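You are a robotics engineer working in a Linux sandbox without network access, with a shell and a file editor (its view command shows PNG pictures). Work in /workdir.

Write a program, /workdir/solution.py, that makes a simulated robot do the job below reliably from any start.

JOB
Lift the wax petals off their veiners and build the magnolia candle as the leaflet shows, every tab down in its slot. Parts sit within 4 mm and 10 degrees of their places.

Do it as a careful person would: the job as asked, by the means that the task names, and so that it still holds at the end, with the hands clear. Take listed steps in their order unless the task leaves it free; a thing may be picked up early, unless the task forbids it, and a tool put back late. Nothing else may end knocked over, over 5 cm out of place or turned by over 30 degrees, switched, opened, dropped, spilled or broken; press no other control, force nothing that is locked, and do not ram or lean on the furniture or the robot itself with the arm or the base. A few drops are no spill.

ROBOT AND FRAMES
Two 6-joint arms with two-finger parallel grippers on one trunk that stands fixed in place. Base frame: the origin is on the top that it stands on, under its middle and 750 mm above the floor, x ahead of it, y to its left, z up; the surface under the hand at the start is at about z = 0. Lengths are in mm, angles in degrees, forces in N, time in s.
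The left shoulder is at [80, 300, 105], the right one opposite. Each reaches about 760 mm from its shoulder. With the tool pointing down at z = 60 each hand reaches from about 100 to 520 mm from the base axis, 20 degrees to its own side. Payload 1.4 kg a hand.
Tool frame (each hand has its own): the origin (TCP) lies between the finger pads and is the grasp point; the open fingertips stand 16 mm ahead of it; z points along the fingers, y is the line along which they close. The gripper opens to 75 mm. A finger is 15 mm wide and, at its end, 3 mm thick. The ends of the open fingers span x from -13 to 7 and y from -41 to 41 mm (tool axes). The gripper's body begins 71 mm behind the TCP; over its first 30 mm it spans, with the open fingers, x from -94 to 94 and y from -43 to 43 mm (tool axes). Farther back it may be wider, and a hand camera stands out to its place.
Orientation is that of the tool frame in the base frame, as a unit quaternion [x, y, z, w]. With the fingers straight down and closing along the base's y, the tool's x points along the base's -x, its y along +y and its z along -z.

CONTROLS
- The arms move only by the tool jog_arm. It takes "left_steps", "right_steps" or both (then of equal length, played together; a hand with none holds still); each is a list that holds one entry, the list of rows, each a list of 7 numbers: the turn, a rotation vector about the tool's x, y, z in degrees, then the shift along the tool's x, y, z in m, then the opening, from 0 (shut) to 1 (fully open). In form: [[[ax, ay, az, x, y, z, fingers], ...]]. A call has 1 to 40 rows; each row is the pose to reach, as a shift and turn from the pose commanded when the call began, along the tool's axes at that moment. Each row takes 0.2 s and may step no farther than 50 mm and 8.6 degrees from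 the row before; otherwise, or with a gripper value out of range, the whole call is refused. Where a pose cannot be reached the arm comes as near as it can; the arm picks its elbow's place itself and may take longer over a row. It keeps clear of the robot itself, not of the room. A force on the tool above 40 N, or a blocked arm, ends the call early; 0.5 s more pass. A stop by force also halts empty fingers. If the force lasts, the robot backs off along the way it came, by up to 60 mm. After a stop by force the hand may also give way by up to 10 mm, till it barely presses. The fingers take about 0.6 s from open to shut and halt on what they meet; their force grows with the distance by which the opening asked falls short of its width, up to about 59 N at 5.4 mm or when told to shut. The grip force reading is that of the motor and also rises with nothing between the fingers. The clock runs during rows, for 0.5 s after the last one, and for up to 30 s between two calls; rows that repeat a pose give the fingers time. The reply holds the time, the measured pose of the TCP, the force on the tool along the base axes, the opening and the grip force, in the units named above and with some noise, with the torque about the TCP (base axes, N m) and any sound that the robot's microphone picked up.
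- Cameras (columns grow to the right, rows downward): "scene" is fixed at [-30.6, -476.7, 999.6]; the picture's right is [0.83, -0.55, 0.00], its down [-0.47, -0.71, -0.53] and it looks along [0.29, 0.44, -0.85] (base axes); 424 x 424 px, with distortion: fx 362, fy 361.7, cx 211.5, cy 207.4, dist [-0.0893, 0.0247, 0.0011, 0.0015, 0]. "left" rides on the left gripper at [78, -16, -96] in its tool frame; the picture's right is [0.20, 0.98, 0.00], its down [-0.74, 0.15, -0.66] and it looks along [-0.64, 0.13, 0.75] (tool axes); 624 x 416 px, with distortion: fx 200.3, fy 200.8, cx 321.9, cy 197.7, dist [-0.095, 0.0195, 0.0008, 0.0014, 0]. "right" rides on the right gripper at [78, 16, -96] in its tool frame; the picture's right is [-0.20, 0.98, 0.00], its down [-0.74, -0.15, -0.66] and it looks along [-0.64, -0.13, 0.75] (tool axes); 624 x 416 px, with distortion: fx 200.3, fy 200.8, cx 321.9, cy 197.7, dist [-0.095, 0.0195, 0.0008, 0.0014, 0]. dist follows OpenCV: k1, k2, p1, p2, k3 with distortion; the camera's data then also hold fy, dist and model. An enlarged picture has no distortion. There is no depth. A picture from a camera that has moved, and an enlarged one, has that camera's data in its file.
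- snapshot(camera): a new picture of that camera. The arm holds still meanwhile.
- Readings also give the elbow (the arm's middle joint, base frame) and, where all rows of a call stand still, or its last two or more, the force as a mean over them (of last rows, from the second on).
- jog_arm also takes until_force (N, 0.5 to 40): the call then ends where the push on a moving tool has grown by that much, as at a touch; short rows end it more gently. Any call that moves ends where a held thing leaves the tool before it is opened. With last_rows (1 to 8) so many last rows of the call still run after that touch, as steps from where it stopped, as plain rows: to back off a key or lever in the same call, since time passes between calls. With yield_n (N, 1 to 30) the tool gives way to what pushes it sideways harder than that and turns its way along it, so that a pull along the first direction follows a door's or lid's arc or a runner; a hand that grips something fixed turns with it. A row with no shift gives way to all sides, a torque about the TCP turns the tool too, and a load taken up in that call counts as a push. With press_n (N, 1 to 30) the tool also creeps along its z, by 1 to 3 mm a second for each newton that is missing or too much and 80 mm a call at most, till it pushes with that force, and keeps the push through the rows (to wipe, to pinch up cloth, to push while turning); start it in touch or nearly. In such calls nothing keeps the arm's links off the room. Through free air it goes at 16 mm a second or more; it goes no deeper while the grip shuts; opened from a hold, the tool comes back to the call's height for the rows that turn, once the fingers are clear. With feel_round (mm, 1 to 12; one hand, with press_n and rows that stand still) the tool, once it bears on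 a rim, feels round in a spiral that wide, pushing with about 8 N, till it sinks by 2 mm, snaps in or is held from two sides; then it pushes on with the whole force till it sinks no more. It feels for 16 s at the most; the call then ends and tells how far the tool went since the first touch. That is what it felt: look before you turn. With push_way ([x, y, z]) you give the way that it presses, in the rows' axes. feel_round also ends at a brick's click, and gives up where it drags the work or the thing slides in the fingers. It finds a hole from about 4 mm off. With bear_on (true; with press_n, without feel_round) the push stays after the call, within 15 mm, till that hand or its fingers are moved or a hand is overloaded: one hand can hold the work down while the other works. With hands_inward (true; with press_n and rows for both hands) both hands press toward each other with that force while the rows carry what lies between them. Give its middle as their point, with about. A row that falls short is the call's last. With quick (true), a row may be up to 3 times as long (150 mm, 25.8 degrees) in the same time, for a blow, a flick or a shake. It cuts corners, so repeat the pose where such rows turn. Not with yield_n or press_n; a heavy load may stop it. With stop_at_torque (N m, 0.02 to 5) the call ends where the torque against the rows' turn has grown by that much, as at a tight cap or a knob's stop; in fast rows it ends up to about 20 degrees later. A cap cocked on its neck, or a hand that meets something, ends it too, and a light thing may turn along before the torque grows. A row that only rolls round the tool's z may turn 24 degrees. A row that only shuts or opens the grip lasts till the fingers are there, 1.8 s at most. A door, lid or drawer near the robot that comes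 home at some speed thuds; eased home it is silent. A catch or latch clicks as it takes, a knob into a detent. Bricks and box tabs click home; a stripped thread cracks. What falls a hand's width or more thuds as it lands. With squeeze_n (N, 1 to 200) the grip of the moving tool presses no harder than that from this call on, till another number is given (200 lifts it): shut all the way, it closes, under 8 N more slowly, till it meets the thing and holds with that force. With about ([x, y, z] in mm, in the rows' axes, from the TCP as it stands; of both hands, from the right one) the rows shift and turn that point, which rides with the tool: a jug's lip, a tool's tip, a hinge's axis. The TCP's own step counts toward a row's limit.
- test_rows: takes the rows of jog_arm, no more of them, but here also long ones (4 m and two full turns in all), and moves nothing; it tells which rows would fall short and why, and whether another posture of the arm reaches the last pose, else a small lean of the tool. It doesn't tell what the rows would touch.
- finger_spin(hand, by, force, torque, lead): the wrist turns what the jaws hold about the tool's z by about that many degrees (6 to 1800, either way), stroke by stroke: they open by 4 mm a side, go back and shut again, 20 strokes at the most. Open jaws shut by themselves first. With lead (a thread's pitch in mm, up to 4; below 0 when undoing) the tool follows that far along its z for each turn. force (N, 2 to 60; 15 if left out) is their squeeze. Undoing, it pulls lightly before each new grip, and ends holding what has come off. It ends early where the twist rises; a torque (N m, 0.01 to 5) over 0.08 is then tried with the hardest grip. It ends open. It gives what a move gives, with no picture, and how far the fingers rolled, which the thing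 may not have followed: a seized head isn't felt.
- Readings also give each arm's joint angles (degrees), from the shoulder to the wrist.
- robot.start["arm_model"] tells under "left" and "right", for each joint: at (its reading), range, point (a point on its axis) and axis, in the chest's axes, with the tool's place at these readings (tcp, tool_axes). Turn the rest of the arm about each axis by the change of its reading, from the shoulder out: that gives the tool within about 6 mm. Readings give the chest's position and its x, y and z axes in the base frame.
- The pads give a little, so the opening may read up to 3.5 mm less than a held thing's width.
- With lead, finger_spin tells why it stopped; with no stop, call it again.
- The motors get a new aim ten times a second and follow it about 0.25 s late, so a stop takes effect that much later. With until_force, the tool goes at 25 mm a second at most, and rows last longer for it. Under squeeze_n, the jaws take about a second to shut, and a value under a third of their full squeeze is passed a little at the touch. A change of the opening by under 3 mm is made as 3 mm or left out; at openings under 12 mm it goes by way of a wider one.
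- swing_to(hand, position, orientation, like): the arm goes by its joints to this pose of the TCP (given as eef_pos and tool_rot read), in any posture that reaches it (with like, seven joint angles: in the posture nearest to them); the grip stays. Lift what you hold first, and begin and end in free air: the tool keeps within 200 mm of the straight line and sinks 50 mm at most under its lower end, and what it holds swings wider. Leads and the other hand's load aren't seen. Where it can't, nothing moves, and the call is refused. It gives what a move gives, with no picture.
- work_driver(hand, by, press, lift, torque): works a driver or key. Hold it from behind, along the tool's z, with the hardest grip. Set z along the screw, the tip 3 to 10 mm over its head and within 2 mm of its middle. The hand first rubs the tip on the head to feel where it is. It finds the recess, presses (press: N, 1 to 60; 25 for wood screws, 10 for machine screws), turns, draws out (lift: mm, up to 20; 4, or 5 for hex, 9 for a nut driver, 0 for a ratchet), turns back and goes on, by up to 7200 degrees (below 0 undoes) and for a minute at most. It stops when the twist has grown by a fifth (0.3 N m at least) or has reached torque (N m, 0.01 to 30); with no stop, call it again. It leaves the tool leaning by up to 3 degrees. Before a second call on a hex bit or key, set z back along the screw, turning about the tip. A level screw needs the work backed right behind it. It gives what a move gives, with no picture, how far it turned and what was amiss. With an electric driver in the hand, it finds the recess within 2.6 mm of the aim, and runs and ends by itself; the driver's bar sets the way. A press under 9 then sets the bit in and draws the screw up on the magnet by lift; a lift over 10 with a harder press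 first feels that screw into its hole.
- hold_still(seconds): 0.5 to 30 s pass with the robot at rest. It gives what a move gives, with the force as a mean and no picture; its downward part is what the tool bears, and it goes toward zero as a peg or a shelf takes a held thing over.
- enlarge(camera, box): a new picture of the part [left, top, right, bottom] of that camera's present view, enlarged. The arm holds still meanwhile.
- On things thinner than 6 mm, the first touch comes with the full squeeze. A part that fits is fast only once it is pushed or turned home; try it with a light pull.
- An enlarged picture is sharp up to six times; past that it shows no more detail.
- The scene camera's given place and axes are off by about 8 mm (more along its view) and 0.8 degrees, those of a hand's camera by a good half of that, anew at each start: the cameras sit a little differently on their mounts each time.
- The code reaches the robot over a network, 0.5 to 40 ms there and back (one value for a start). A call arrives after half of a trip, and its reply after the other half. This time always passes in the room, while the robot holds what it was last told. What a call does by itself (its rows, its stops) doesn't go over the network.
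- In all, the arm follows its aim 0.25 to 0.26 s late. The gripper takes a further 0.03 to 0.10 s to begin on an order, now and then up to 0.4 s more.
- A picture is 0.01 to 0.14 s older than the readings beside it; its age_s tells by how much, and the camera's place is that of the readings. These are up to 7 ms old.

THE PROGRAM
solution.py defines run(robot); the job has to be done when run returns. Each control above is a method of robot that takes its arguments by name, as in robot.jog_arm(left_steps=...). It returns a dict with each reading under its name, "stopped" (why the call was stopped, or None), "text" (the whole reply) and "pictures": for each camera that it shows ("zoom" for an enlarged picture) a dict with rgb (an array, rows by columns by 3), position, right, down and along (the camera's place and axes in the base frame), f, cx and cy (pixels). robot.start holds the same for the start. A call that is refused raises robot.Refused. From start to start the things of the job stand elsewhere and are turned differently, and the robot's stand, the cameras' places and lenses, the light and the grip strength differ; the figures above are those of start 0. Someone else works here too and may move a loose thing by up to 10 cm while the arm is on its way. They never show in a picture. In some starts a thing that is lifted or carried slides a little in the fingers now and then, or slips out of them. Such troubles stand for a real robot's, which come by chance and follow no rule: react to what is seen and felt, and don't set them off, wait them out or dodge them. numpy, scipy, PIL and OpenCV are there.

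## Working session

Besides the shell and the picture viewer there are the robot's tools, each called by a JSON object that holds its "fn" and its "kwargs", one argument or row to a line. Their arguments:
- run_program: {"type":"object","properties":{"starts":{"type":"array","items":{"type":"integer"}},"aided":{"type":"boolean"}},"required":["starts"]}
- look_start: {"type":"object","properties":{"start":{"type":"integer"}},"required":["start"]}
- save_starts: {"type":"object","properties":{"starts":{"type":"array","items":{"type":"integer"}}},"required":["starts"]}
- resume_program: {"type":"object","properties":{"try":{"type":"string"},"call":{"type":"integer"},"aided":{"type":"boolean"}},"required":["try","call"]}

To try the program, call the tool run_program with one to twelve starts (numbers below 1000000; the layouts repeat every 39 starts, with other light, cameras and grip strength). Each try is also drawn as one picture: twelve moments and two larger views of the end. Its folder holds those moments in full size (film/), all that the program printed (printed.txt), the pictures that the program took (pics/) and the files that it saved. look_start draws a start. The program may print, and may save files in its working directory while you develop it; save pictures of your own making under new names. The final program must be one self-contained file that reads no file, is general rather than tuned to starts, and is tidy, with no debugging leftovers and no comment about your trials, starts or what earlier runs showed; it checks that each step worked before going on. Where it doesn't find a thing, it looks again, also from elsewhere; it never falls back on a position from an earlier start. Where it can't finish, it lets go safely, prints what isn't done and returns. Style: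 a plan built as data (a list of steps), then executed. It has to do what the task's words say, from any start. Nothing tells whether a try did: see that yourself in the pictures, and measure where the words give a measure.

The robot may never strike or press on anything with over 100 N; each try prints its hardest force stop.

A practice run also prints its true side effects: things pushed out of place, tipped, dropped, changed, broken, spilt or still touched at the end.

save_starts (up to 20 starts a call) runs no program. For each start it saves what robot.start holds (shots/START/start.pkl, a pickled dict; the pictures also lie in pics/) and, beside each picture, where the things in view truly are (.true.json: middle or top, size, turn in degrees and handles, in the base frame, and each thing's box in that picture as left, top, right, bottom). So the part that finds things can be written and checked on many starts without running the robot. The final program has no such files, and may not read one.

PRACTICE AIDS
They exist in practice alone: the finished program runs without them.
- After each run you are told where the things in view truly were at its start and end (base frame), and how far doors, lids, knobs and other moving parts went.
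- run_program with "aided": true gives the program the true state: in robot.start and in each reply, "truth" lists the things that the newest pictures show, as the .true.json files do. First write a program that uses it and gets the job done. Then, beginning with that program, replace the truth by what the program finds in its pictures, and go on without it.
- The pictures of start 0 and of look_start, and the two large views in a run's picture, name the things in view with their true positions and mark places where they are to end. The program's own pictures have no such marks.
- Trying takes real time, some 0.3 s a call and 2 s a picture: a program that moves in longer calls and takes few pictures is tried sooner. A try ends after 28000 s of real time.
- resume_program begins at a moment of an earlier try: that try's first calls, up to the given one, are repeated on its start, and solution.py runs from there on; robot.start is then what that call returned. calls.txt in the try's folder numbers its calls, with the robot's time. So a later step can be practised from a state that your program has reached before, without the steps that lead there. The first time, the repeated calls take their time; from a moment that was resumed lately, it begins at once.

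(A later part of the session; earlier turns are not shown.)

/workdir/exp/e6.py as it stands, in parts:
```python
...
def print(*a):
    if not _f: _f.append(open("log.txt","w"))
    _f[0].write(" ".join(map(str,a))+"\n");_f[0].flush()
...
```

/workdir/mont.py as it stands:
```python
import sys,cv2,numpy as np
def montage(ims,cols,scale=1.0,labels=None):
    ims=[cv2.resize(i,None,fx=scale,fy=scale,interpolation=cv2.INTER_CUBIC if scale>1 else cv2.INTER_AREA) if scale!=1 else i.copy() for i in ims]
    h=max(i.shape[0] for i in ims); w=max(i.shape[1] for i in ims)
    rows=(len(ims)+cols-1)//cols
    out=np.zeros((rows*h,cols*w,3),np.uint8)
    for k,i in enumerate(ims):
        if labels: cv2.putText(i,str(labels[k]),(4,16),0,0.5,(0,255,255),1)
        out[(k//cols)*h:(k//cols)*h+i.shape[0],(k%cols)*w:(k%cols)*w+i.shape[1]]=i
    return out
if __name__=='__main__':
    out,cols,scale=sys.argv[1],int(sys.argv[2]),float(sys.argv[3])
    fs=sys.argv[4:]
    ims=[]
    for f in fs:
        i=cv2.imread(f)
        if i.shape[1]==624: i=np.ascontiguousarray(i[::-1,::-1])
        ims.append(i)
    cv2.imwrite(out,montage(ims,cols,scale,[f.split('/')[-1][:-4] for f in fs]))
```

View /workdir/start0/pics/000_scene.png

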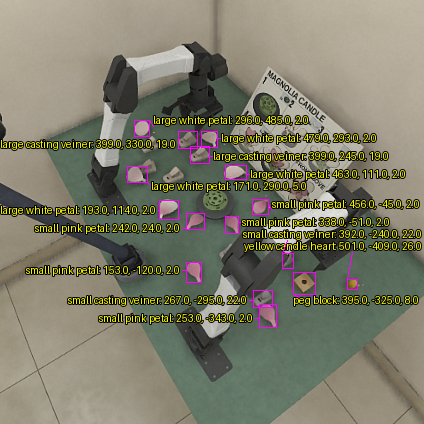

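```bash
cd /workdir; cat > exp/data.py <<'E'
import sys,pickle,numpy as np,cv2,time
sys.path.insert(0,'/workdir')
from mont import montage
np.set_printoptions(precision=2,suppress=True,linewidth=170)
def load(n):
    D=pickle.load(open('/workdir/runs/012_start%d/log.pkl'%n,'rb'))
    for e in D['log']: e['pic']['rgb']=cv2.imdecode(e['jpg'],1)
    return D
def bgr(e): return np.ascontiguousarray(e['pic']['rgb'][::-1,::-1,::-1])
E
python3 -c "
import sys;sys.path.insert(0,'exp')
from data import *
D=load(3)
print([(i,e['arm'][0],e['tag'][:11]) for i,e in enumerate(D['log'])])
print(D['log'][0]['pic'].keys(), {k:v for k,v in D['log'][1]['pic'].items() if k!='rgb'})
for t in D['things']: print(t)
S=[e for e in D['log'] if e['tag']=='survey']
cv2.imwrite('v/a.png',montage([bgr(e) for e in S[:12]],3,0.8))
" | cut -c1-2500
```

```text
[(0, 'r', 'survey'), (1, 'r', 'base'), (2, 'r', 'large white'), (3, 'r', 'small pink '), (4, 'r', 'small pink '), (5, 'r', 'survey'), (6, 'r', 'base'), (7, 'r', 'large white'), (8, 'r', 'large white'), (9, 'r', 'small pink '), (10, 'r', 'large casti'), (11, 'r', 'survey'), (12, 'r', 'small pink '), (13, 'r', 'survey'), (14, 'r', 'small pink '), (15, 'r', 'small casti'), (16, 'r', 'survey'), (17, 'r', 'small pink '), (18, 'r', 'small pink '), (19, 'r', 'yellow cand'), (20, 'r', 'small casti'), (21, 'r', 'base'), (22, 'r', 'fingers'), (23, 'r', 'fingers'), (24, 'r', 'base'), (25, 'r', 'survey'), (26, 'r', 'base'), (27, 'r', 'base'), (28, 'r', 'fingers'), (29, 'r', 'base'), (30, 'r', 'survey'), (31, 'r', 'base'), (32, 'r', 'base'), (33, 'l', 'survey'), (34, 'l', 'large white'), (35, 'l', 'large white'), (36, 'l', 'large white'), (37, 'l', 'survey'), (38, 'l', 'base'), (39, 'l', 'survey'), (40, 'l', 'survey'), (41, 'l', 'large white'), (42, 'l', 'survey'),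 (43, 'l', 'large white'), (44, 'l', 'large white'), (45, 'l', 'large casti'), (46, 'l', 'base'), (47, 'l', 'fingers'), (48, 'l', 'fingers'), (49, 'l', 'base'), (50, 'l', 'survey'), (51, 'l', 'base'), (52, 'l', 'base'), (53, 'l', 'fingers'), (54, 'l', 'base'), (55, 'l', 'survey'), (56, 'l', 'base'), (57, 'l', 'base')]
dict_keys(['position', 'right', 'down', 'along', 'f', 'cx', 'cy', 'fy', 'dist', 'model', 'age_s', 'rgb']) {'position': array([ 337.8, -109.4,  328.6]), 'right': array([0.85, 0.17, 0.5 ]), 'down': array([ 0.06, -0.97,  0.23]), 'along': array([ 0.52, -0.16, -0.84]), 'f': 575.2, 'cx': 676.7, 'cy': 513.7, 'age_s': 0.038}
{'name': 'large white petal', 'centre': [273.0, 126.0, 27.0], 'size': [60.0, 54.0, 49.0], 'yaw': 3.0, 'tilt': 2, 'foot_top_z': [2.0, 53.0]}
{'name': 'large white petal', 'centre': [240.0, 209.0, 27.0], 'size': [60.0, 54.0, 49.0], 'yaw': -7.0, 'tilt': 2, 'foot_top_z': [2.0, 53.0]}
{'name': 'large white petal', 'centre': [374.0, 338.0, 2.0], 'size': [60.0, 54.0, 49.0], 'yaw': 60.0, 'tilt': 39, 'foot_top_z': [-36.0, 40.0]}
{'name': 'large white petal', 'centre': [212.0, 13.0, 2.0], 'size': [60.0, 54.0, 49.0], 'yaw': 121.0, 'tilt': 39, 'foot_top_z': [-36.0, 40.0]}
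{'name': 'large white petal', 'centre': [463.0, -27.0, 2.0], 'size': [60.0, 54.0, 49.0], 'yaw': -77.0, 'tilt': 39, 'foot_top_z': [-36.0, 40.0]}
{'name': 'small pink petal', 'centre': [460.0, -370.0, 2.0], 'size': [37.0, 39.0, 58.0], 'yaw': -167.0, 'tilt': 59, 'foot_top_z': [-29.0, 32.0]}
{'name': 'small pink petal', 'centre': [465.0, -146.0, 2.0], 'size': [37.0, 39.0, 58.0], 'yaw': 95.0, 'tilt': 59, 'foot_top_z': [-29.0, 32.0]}
{'name': 'small pink petal', 'centre': [353.0, -173.0, 2.0], 'size': [37.0, 39.0, 58.0], 'yaw': -171.0, 'tilt': 59, 'foot_top_z': [-29.0, 32.0]}
{'name': 'small pink petal', 'centre': [197.0, -372.0, 2.0], 'size': [37.0, 39.0, 58.0], 'yaw': -104.0, 'tilt': 59, 'foot_top_z': [-29.0, 32.0]}
{'name': 'small pink petal', 'centre': [181.0, -95.0, 2.0], 'size': [37.0, 39.0, 58.0], 'yaw': 79.0, 'tilt': 59, 'foot_top_z': [-29.0, 32.0]}
{'name': 'yellow candle heart', 'centre': [445.0, -284.0, 26.0], 'size': [21.0, 21.0, 52.0], 'yaw': -85.0, 'tilt': 0, 'foot_top_z': [0.0, 52.0]}
{'name': 'small casting veiner', 'centre': [392.0, -255.0, 22.0], 'size': [52.0, 34.0, 45.0], 'yaw': 0.0, 'tilt': 0, 'foot_top_z': [0.0, 45.0]}
{'name': 'small casting veiner', 'centre': [392.0, -340.0, 22.0], 'size': [52.0, 34.0, 45.0], 'yaw': 0.0, 'tilt': 0, 'foot_top_z': [0.0, 45.0]}
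{'name': 'large casting veiner', 'centre': [399.0, 230.0, 19.0], 'size': [67.0, 47.0, 38.0], 'yaw': 0.0, 'tilt': 0, 'foot_top_z': [0.0, 38.0]}
{'name': 'large casting veiner', 'centre': [274.0, 285.0, 19.0], 'size': [67.0, 47.0, 38.0], 'yaw': 0.0, 'tilt': 0, 'foot_top_z': [0.0, 38.0]}
{'name': 'small casting veiner', 'centre': [267.0, -310.0, 22.0], 'size': [52.0, 34.0, 45.0], 'yaw': 0.0, 'tilt': 0, 'foot_top_z': [0.0, 45.0]}
{'name': 'flower base', 'centre': [335.0, -55.0, 18.0], 'size': [124.0, 124.0, 36.0], 'yaw': -90.0, 'tilt': 0, 'foot_top_z': [0.0, 36.0]}
{'name': 'large casting veiner', 'centre': [230.0, 211.0, 19.0], 'size': [67.0, 47.0, 38.0], 'yaw': -7.0, 'tilt': 0, 'foot_top_z': [0.0, 38.0]}
{'name': 'leaflet', 'centre': [618.0, -65.0, 133.0], 'size': [420.0, 193.0, 265.0], 'yaw': -90.0, 'tilt': 0, 'foot_top_z': [0.0, 265.0]}
{'name': 'small casting veiner', 'centre': [267.0, -225.0, 22.0], 'size': [52.0, 34.0, 45.0], 'yaw': 0.0, 'tilt': 0, 'foot_top_z': [0.0, 45.0]}
{'name': 'large casting veiner', 'centre': [263.0, 126.0, 19.0], 'size': [67.0, 47.0, 38.0], 'yaw': 3.0, 'tilt': 0, 'foot_top_z': [0.0, 38.0]}
{'name': 'small casting veiner', 'centre': [267.0, -395.0, 22.0], 'size': [52.0, 34.0, 45.0], 'yaw': 0.0, 'tilt': 0, 'foot_top_z': [0.0, 45.0]}
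{'name': 'peg block', 'centre': [395.0, -425.0, 8.0], 'size': [45.0, 45.0, 16.0], 'yaw': -90.0, 'tilt': 0, 'foot_top_z': [0.0, 16.0]}
{'name': 'large casting veiner', 'centre': [399.0, 145.0, 19.0], 'size': [67.0, 47.0, 38.0], 'yaw': 0.0, 'tilt': 0, 'foot_top_z': [0.0, 38.0]}
```

View /workdir/v/a.png

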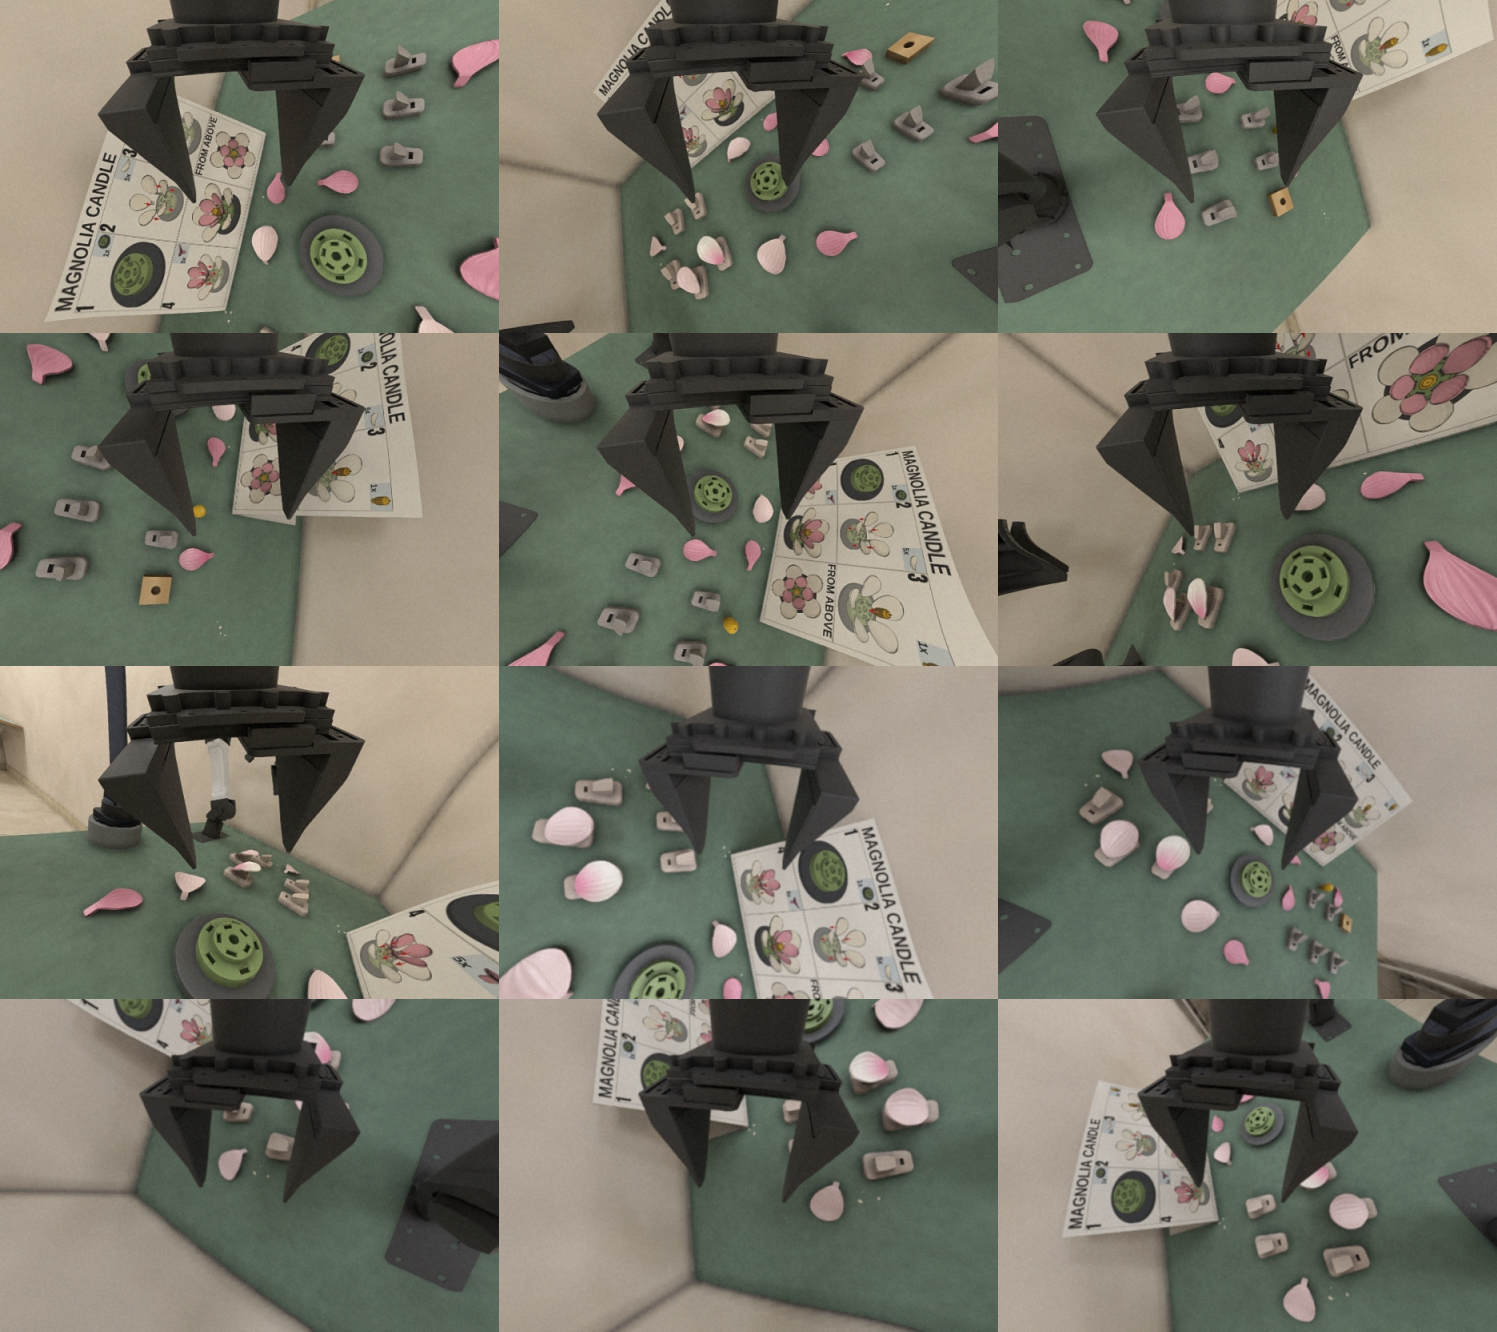

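```bash
cd /workdir; python3 -c "
import sys;sys.path.insert(0,'exp')
from data import *
S=[]
for n in (3,4,5,8,10,13):
    D=load(n)
    S+=[(n,i,e) for i,e in enumerate(D['log']) if 'white' in e['tag']]
print(len(S))
cv2.imwrite('v/a.png',montage([bgr(e) for n,i,e in S[:64]],8,0.32,['%d/%d'%(n,i) for n,i,e in S]))
"
```

```text
42
```

View /workdir/v/a.png

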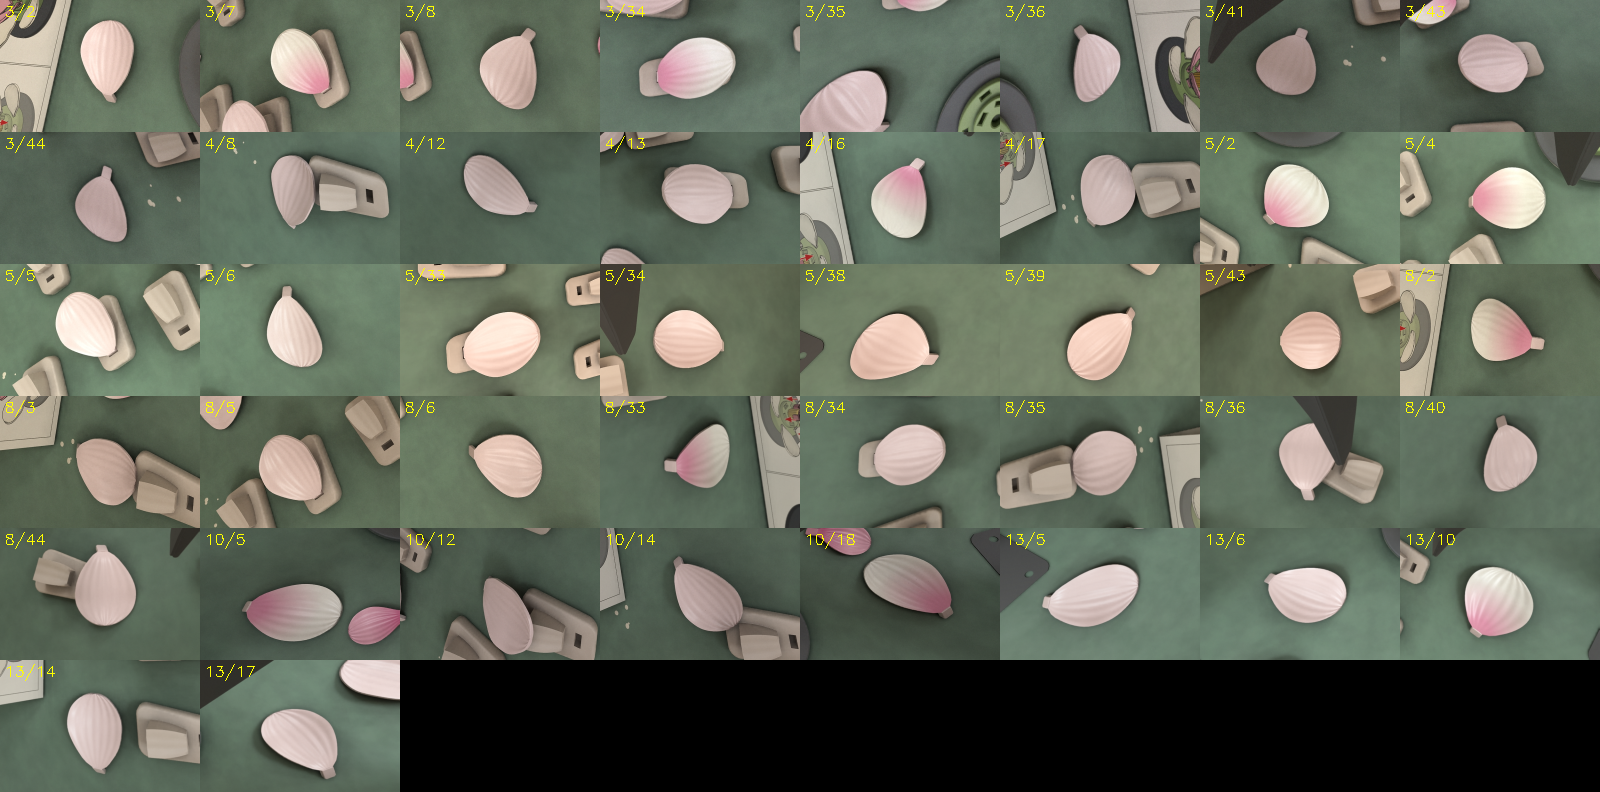

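```bash
cd /workdir; python3 -c "
import sys;sys.path.insert(0,'exp')
from data import *
S=[]
for n in (3,4,5,8,10,13):
    D=load(n)
    S+=[(n,i,e) for i,e in enumerate(D['log']) if 'pink' in e['tag'] or 'heart' in e['tag']]
print(len(S))
cv2.imwrite('v/a.png',montage([bgr(e) for n,i,e in S[:64]],8,0.32,['%d/%d'%(n,i) for n,i,e in S]))
"
```

```text
49
```

View /workdir/v/a.png

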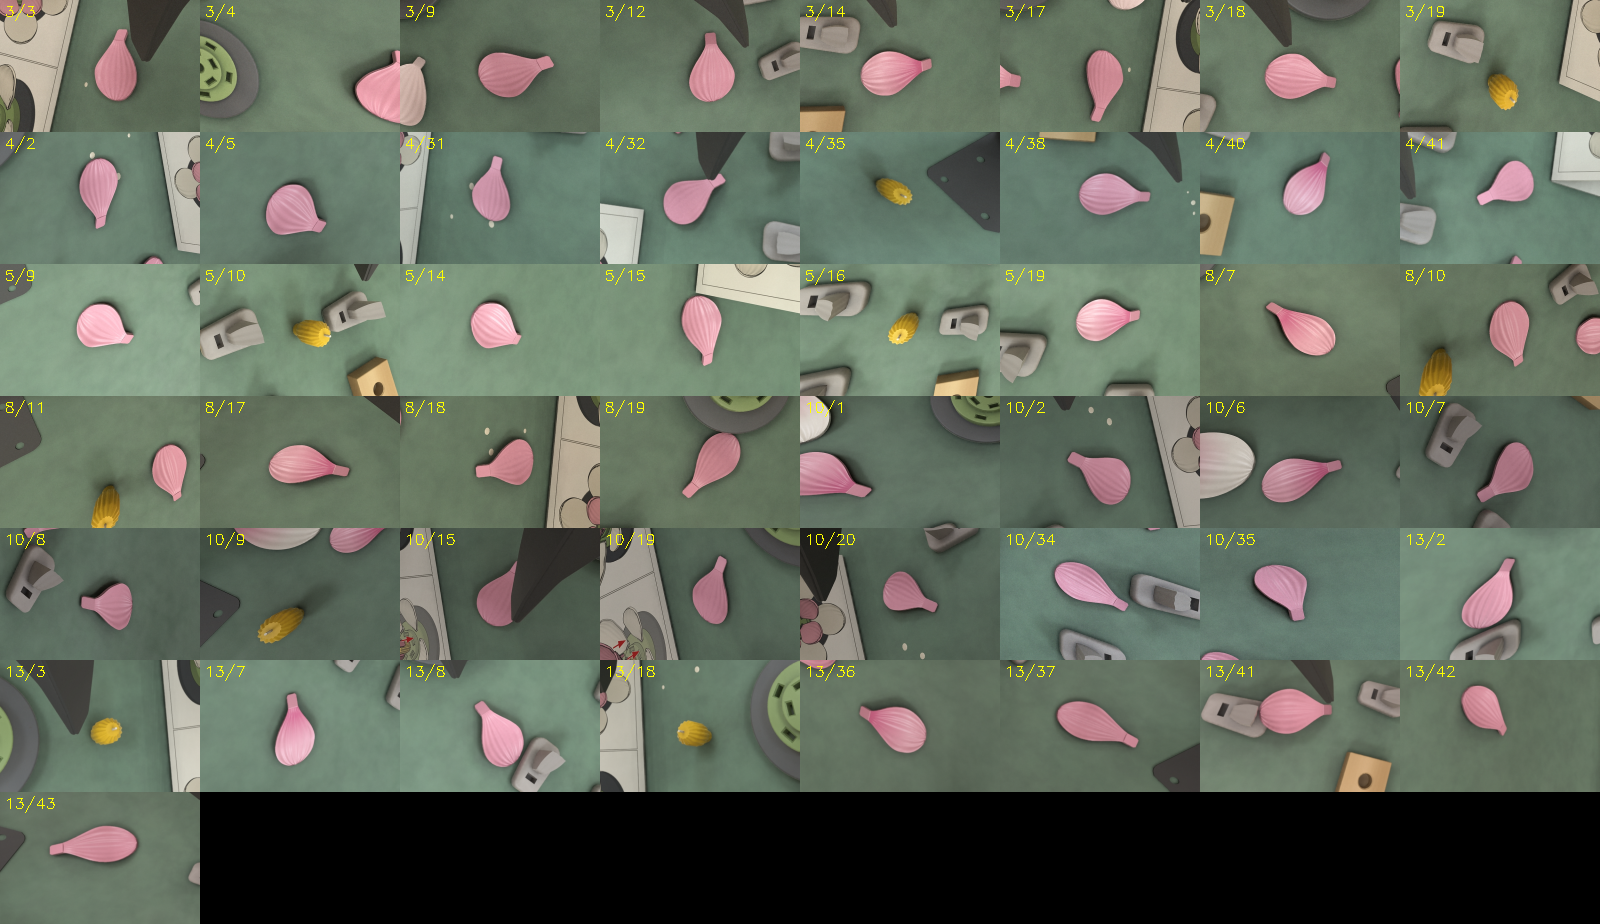

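```bash
cd /workdir; python3 -c "
import sys;sys.path.insert(0,'exp')
from data import *
S=[]
for n in (3,5):
    D=load(n)
    S+=[(n,i,e) for i,e in enumerate(D['log']) if 'fingers' in e['tag']]
for n,i,e in S: print(n,i,e['width'],e['pic']['f'],e['pic']['cx'],e['pic']['cy'])
L=pickle.load(open('runs/004_start0/log.pkl','rb'))
ims=[bgr(e) for n,i,e in S[:6]]+[bgr(L[i]) for i in (28,29,30)]
cv2.imwrite('v/a.png',montage(ims,3,0.8))
print(L[28].keys())
"; cat exp/clear.py | head -40; cat exp/petalfit.py
```

```text
3 22 74.9 480.2 314.0 206.5
3 23 30.2 480.2 314.0 206.5
3 28 54.7 480.2 314.0 206.5
3 47 74.9 467.6 315.3 209.1
3 48 30.2 467.6 315.3 209.1
3 53 54.7 467.6 315.3 209.1
5 21 74.9 476.5 319.4 207.9
5 22 30.4 476.5 319.4 207.9
5 27 55.0 476.5 319.4 207.9
5 45 74.9 470.9 312.8 207.9
5 46 30.1 470.9 312.8 207.9
dict_keys(['tag', 'cam', 'pic', 'truth', 'rd'])
from petal0 import *
from scipy.spatial import cKDTree
def dense(P):
    X=verts(P);b=X[:len(UU)*18].reshape(len(UU),18,3);o=[]
    for s in np.linspace(0,1,5)[:-1]:
        r=b[:-1]*(1-s)+b[1:]*s
        for t in np.linspace(0,1,5)[:-1]: o.append((r*(1-t)+np.roll(r,1,1)*t).reshape(-1,3))
    return np.concatenate(o),b
zs=[16,-9,-32,-42,-50];xb=[-5.5,-25,-49,-71,-92];th=[2.8,8,15,21,25]
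def finger(w):
    o=[]
    for z in np.arange(16,-45,-.7):
        b=np.interp(-z,-np.array(zs),xb);t=np.interp(-z,-np.array(zs),th)
        for x in np.r_[np.arange(b,6.5,.7),6.5]: o+=[[x,w,z],[x,w+t,z]]
        for y in np.arange(0,t,.7): o+=[[b,w+y,z],[6.5,w+y,z]]
    return np.array(o)
for kind,r,tilt,rz in(('pink',18,59.4,6.7),('white',32,39.45,11.5)):
    P=np.load('exp/%s.npy'%kind);D,b=dense(P);rim=(b[:,8]+b[:,9])/2
    print(kind);print(np.c_[UU,rim,ap(pose(rot('y',tilt),[0,0,rz]),rim)[:,[0,2]]][8:20].round(1))
    N=ap(inv(pose(np.eye(3),[r,0,0]))@pose(rot('z',72),rot('z',72)@[r,0,0]),D);tree=cKDTree(np.r_[N,N*[1,-1,1]])
    L=pose(rot('y',tilt),[0,0,rz]);rimL=ap(L,rim)
    for fam,phis in (('A',(0,15,28,35)),('B',(-5,5,15,22))):
        for phi in phis:
            R=rot('y',-phi)@DOWN@(np.eye(3) if fam=='A' else rot('z',180));out=[]
            for u in (.6,.65,.7,.75,.8):
                g=np.array([np.interp(u,UU,rim[:,0]),0,np.interp(u,UU,rim[:,2])]);G=pose(R,g-R@[0.5,0,11])
                uu=np.linspace(.3,.99,200);rr=np.stack([np.interp(uu,UU,rim[:,k]) for k in range(3)],1);t=ap(inv(G),rr)
                ins=(t[:,2]<16)&(t[:,0]<6.5)&(t[:,0]>np.interp(-t[:,2],-np.array(zs),xb));i=np.argmax(rr[:,1]*ins);w=rr[i,1]
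                c=[tree.query(ap(G,finger(w-.6+o)),distance_upper_bound=15)[0].min() for o in(0,2.5)]
                low=ap(L@G,np.array([[6.5,0,16],[-5.5,0,16]]))[:,2].min()
                out.append('u%.2f[%.2f-%.2f] %4.1f %4.1f z%.1f'%(u,uu[ins].min(),uu[ins].max(),min(c[0],15),min(c[1],15),low))
            print(fam,'%3d'%phi,' | '.join(out))
from petal0 import *
kind=sys.argv[1];P=init(kind);P0=P.copy();W=pose(rot('z',-108),[335,45,0])
truth={'pinkA':([242,24,2],12),'pinkB':([338,-51,2],81),'whiteA':([193,114,2],24),'whiteB':([463,111,2],150)}
views=[]
for run in ('runs/006_start0','runs/006_start39')[:1]:
    for e in pickle.load(open(run+'/log2.pkl','rb')):
        if e['tag']=='base': Tb=e['T']
        elif e['tag'].startswith(kind): views.append(dict(p=e['pic'],Tw=Tb@inv(W),tag=e['tag'],F=pfeat(e['pic'])))
tags=sorted({v['tag'] for v in views});print(len(views),tags)
tilt=39 if kind=='white' else 59;X=verts(P);poses={}
for t in tags:
    best=(-1,)
    vs=[v for v in views if v['tag']==t]
    for yaw in [truth[t][1]]:
        R=rot('z',yaw)@rot('y',tilt);Y=X@R.T;c=(Y.max(0)+Y.min(0))/2
        for d in (-8,-4,0,4,8):
            T=pose(R,np.r_[truth[t][0][:2]-c[:2]-d*rot('z',yaw)[:2,0],-Y[:,2].min()]);sc=0
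            for v in vs[:6]:
                m=sil(v['p'],v['Tw']@T,X)[3]>0;f=v['F'][0]>0.5;sc+=(m&f).sum()/(m|f).sum()
            if sc>best[0]: best=(sc,T,yaw,d)
    poses[t]=best[1];print(t,best[0],best[2:])
for v in views: v['D']=np.eye(4)
nP=len(P)
for it,rad in enumerate([25,20,15,12,10,8,6,6,5,4,4,3,3,2,2,2,2]):
    X=verts(P);dX=np.array([(verts(P+np.eye(nP)[i]*1e-3)-X)/1e-3 for i in range(nP)])
    n=nP+6*len(tags)+6*len(views);J=[];r=[]
    for i,v in enumerate(views):
        p=v['p'];T=v['Tw']@poses[v['tag']]@v['D'];ev,t,nr,_=sil(p,T,X);x=onedge(X,ev,t);uv=pin(p,ap(T,x))
        d,w=search(-v['F'][0],uv,nr,rad);out=sample(v['F'][1],uv+(d[:,None]+3)*nr)
        ok=(w>0.1)&(out[:,1]>out[:,0]*1.1);c=ap(T,x);g=(np.c_[nr,-(nr*c[:,:2]).sum(1)/c[:,2]]*p['f']/c[:,2:])@T[:3,:3]
        j=np.zeros((len(x),n));j[:,:nP]=np.einsum('pnk,nk->np',dX[:,ev[:,0]]*(1-t[:,None])+dX[:,ev[:,1]]*t[:,None],g)
        k=nP+6*tags.index(v['tag']);j[:,k:k+6]=np.c_[np.cross(x,g),g];k=nP+6*len(tags)+6*i;j[:,k:k+6]=np.c_[np.cross(x,g),g]
        J.append(j[ok]);r.append(d[ok]);v['uv']=uv[ok];v['r']=np.median(abs(d[ok])) if ok.any() else 9
    J=np.concatenate(J);r0=np.concatenate(r)
    sig=np.r_[5,10,10,10,3,.5,.5,2,.5,.5,1,1,.5,.5,np.ones(NK)*4,np.ones(NK)*2]*(0.02 if it<2 else 2)
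    A=np.diag(np.r_[1/sig**2,np.ones(6*len(tags))*1e-3,np.tile(1/np.array([.001,.001,.001,.08,.08,.08])**2,len(views))]);b=np.zeros(n);b[:nP]=(P0-P)/sig**2
    for i,v in enumerate(views):
        k=nP+6*len(tags)+6*i;b[k:k+6]=-A[k:k+6,k:k+6]@np.r_[Ro.from_matrix(v['D'][:3,:3]).as_rotvec(),v['D'][:3,3]]
    for t in tags:
        Y=ap(poses[t],X);k=nP+6*tags.index(t)
        for sl in (slice(0,len(UU)*18),slice(len(UU)*18,None)):
            i=np.arange(len(X))[sl][Y[sl,2].argmin()];g=poses[t][2,:3];j=np.zeros(n);j[:nP]=dX[:,i]@g;j[k:k+6]=np.r_[np.cross(X[i],g),g];A+=np.outer(j,j)*2;b-=j*Y[i,2]*2
    s=np.zeros(n)
    for k in range(6):
        r=r0-J@s;w=1/(1+(r/max(0.4,rad/4))**2);s=np.linalg.solve(J.T@(J*w[:,None])+A,J.T@(w*r0)+b)
    P=P+s[:nP]
    for i,t in enumerate(tags): poses[t]=poses[t]@T6(s[nP+6*i:])
    for i,v in enumerate(views): v['D']=v['D']@T6(s[nP+6*len(tags)+6*i:])
    if it%4==0: print(rad,np.median(abs(r)))
print('L,th,c3',P[:5],'tab tx ty L chy chx',P[5:10],'t',P[10:12],'xz0',P[12:14]);print('w',P[14:14+NK]);print('h',P[14+NK:])
X=verts(P);print('box',X.min(0),X.max(0))
for a in(18,36,54,72): Y=X@rot('z',a).T;print(a,Y.max(0)-Y.min(0))
for t in tags:
    Y=ap(poses[t],X);print(t,Ro.from_matrix(poses[t][:3,:3]).as_euler('ZYX',degrees=True),poses[t][:3,3],Y[:-20,2].min(),Y[-20:,2].min(),Y[:,2].max())
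print(np.array([v['r'] for v in views]))
np.save(f'exp/{kind}.npy',P)
lo=sorted(views,key=lambda v:inv(v['Tw'])[2,3]/np.linalg.norm(inv(v['Tw'])[:3,3]-poses[v['tag']][:3,3]))
cv2.imwrite(f'v/{kind}.png',montage([draw(v['p'],[v['uv']],1.6,crop=10) for v in lo[:4]+lo[-2:]],3))
```

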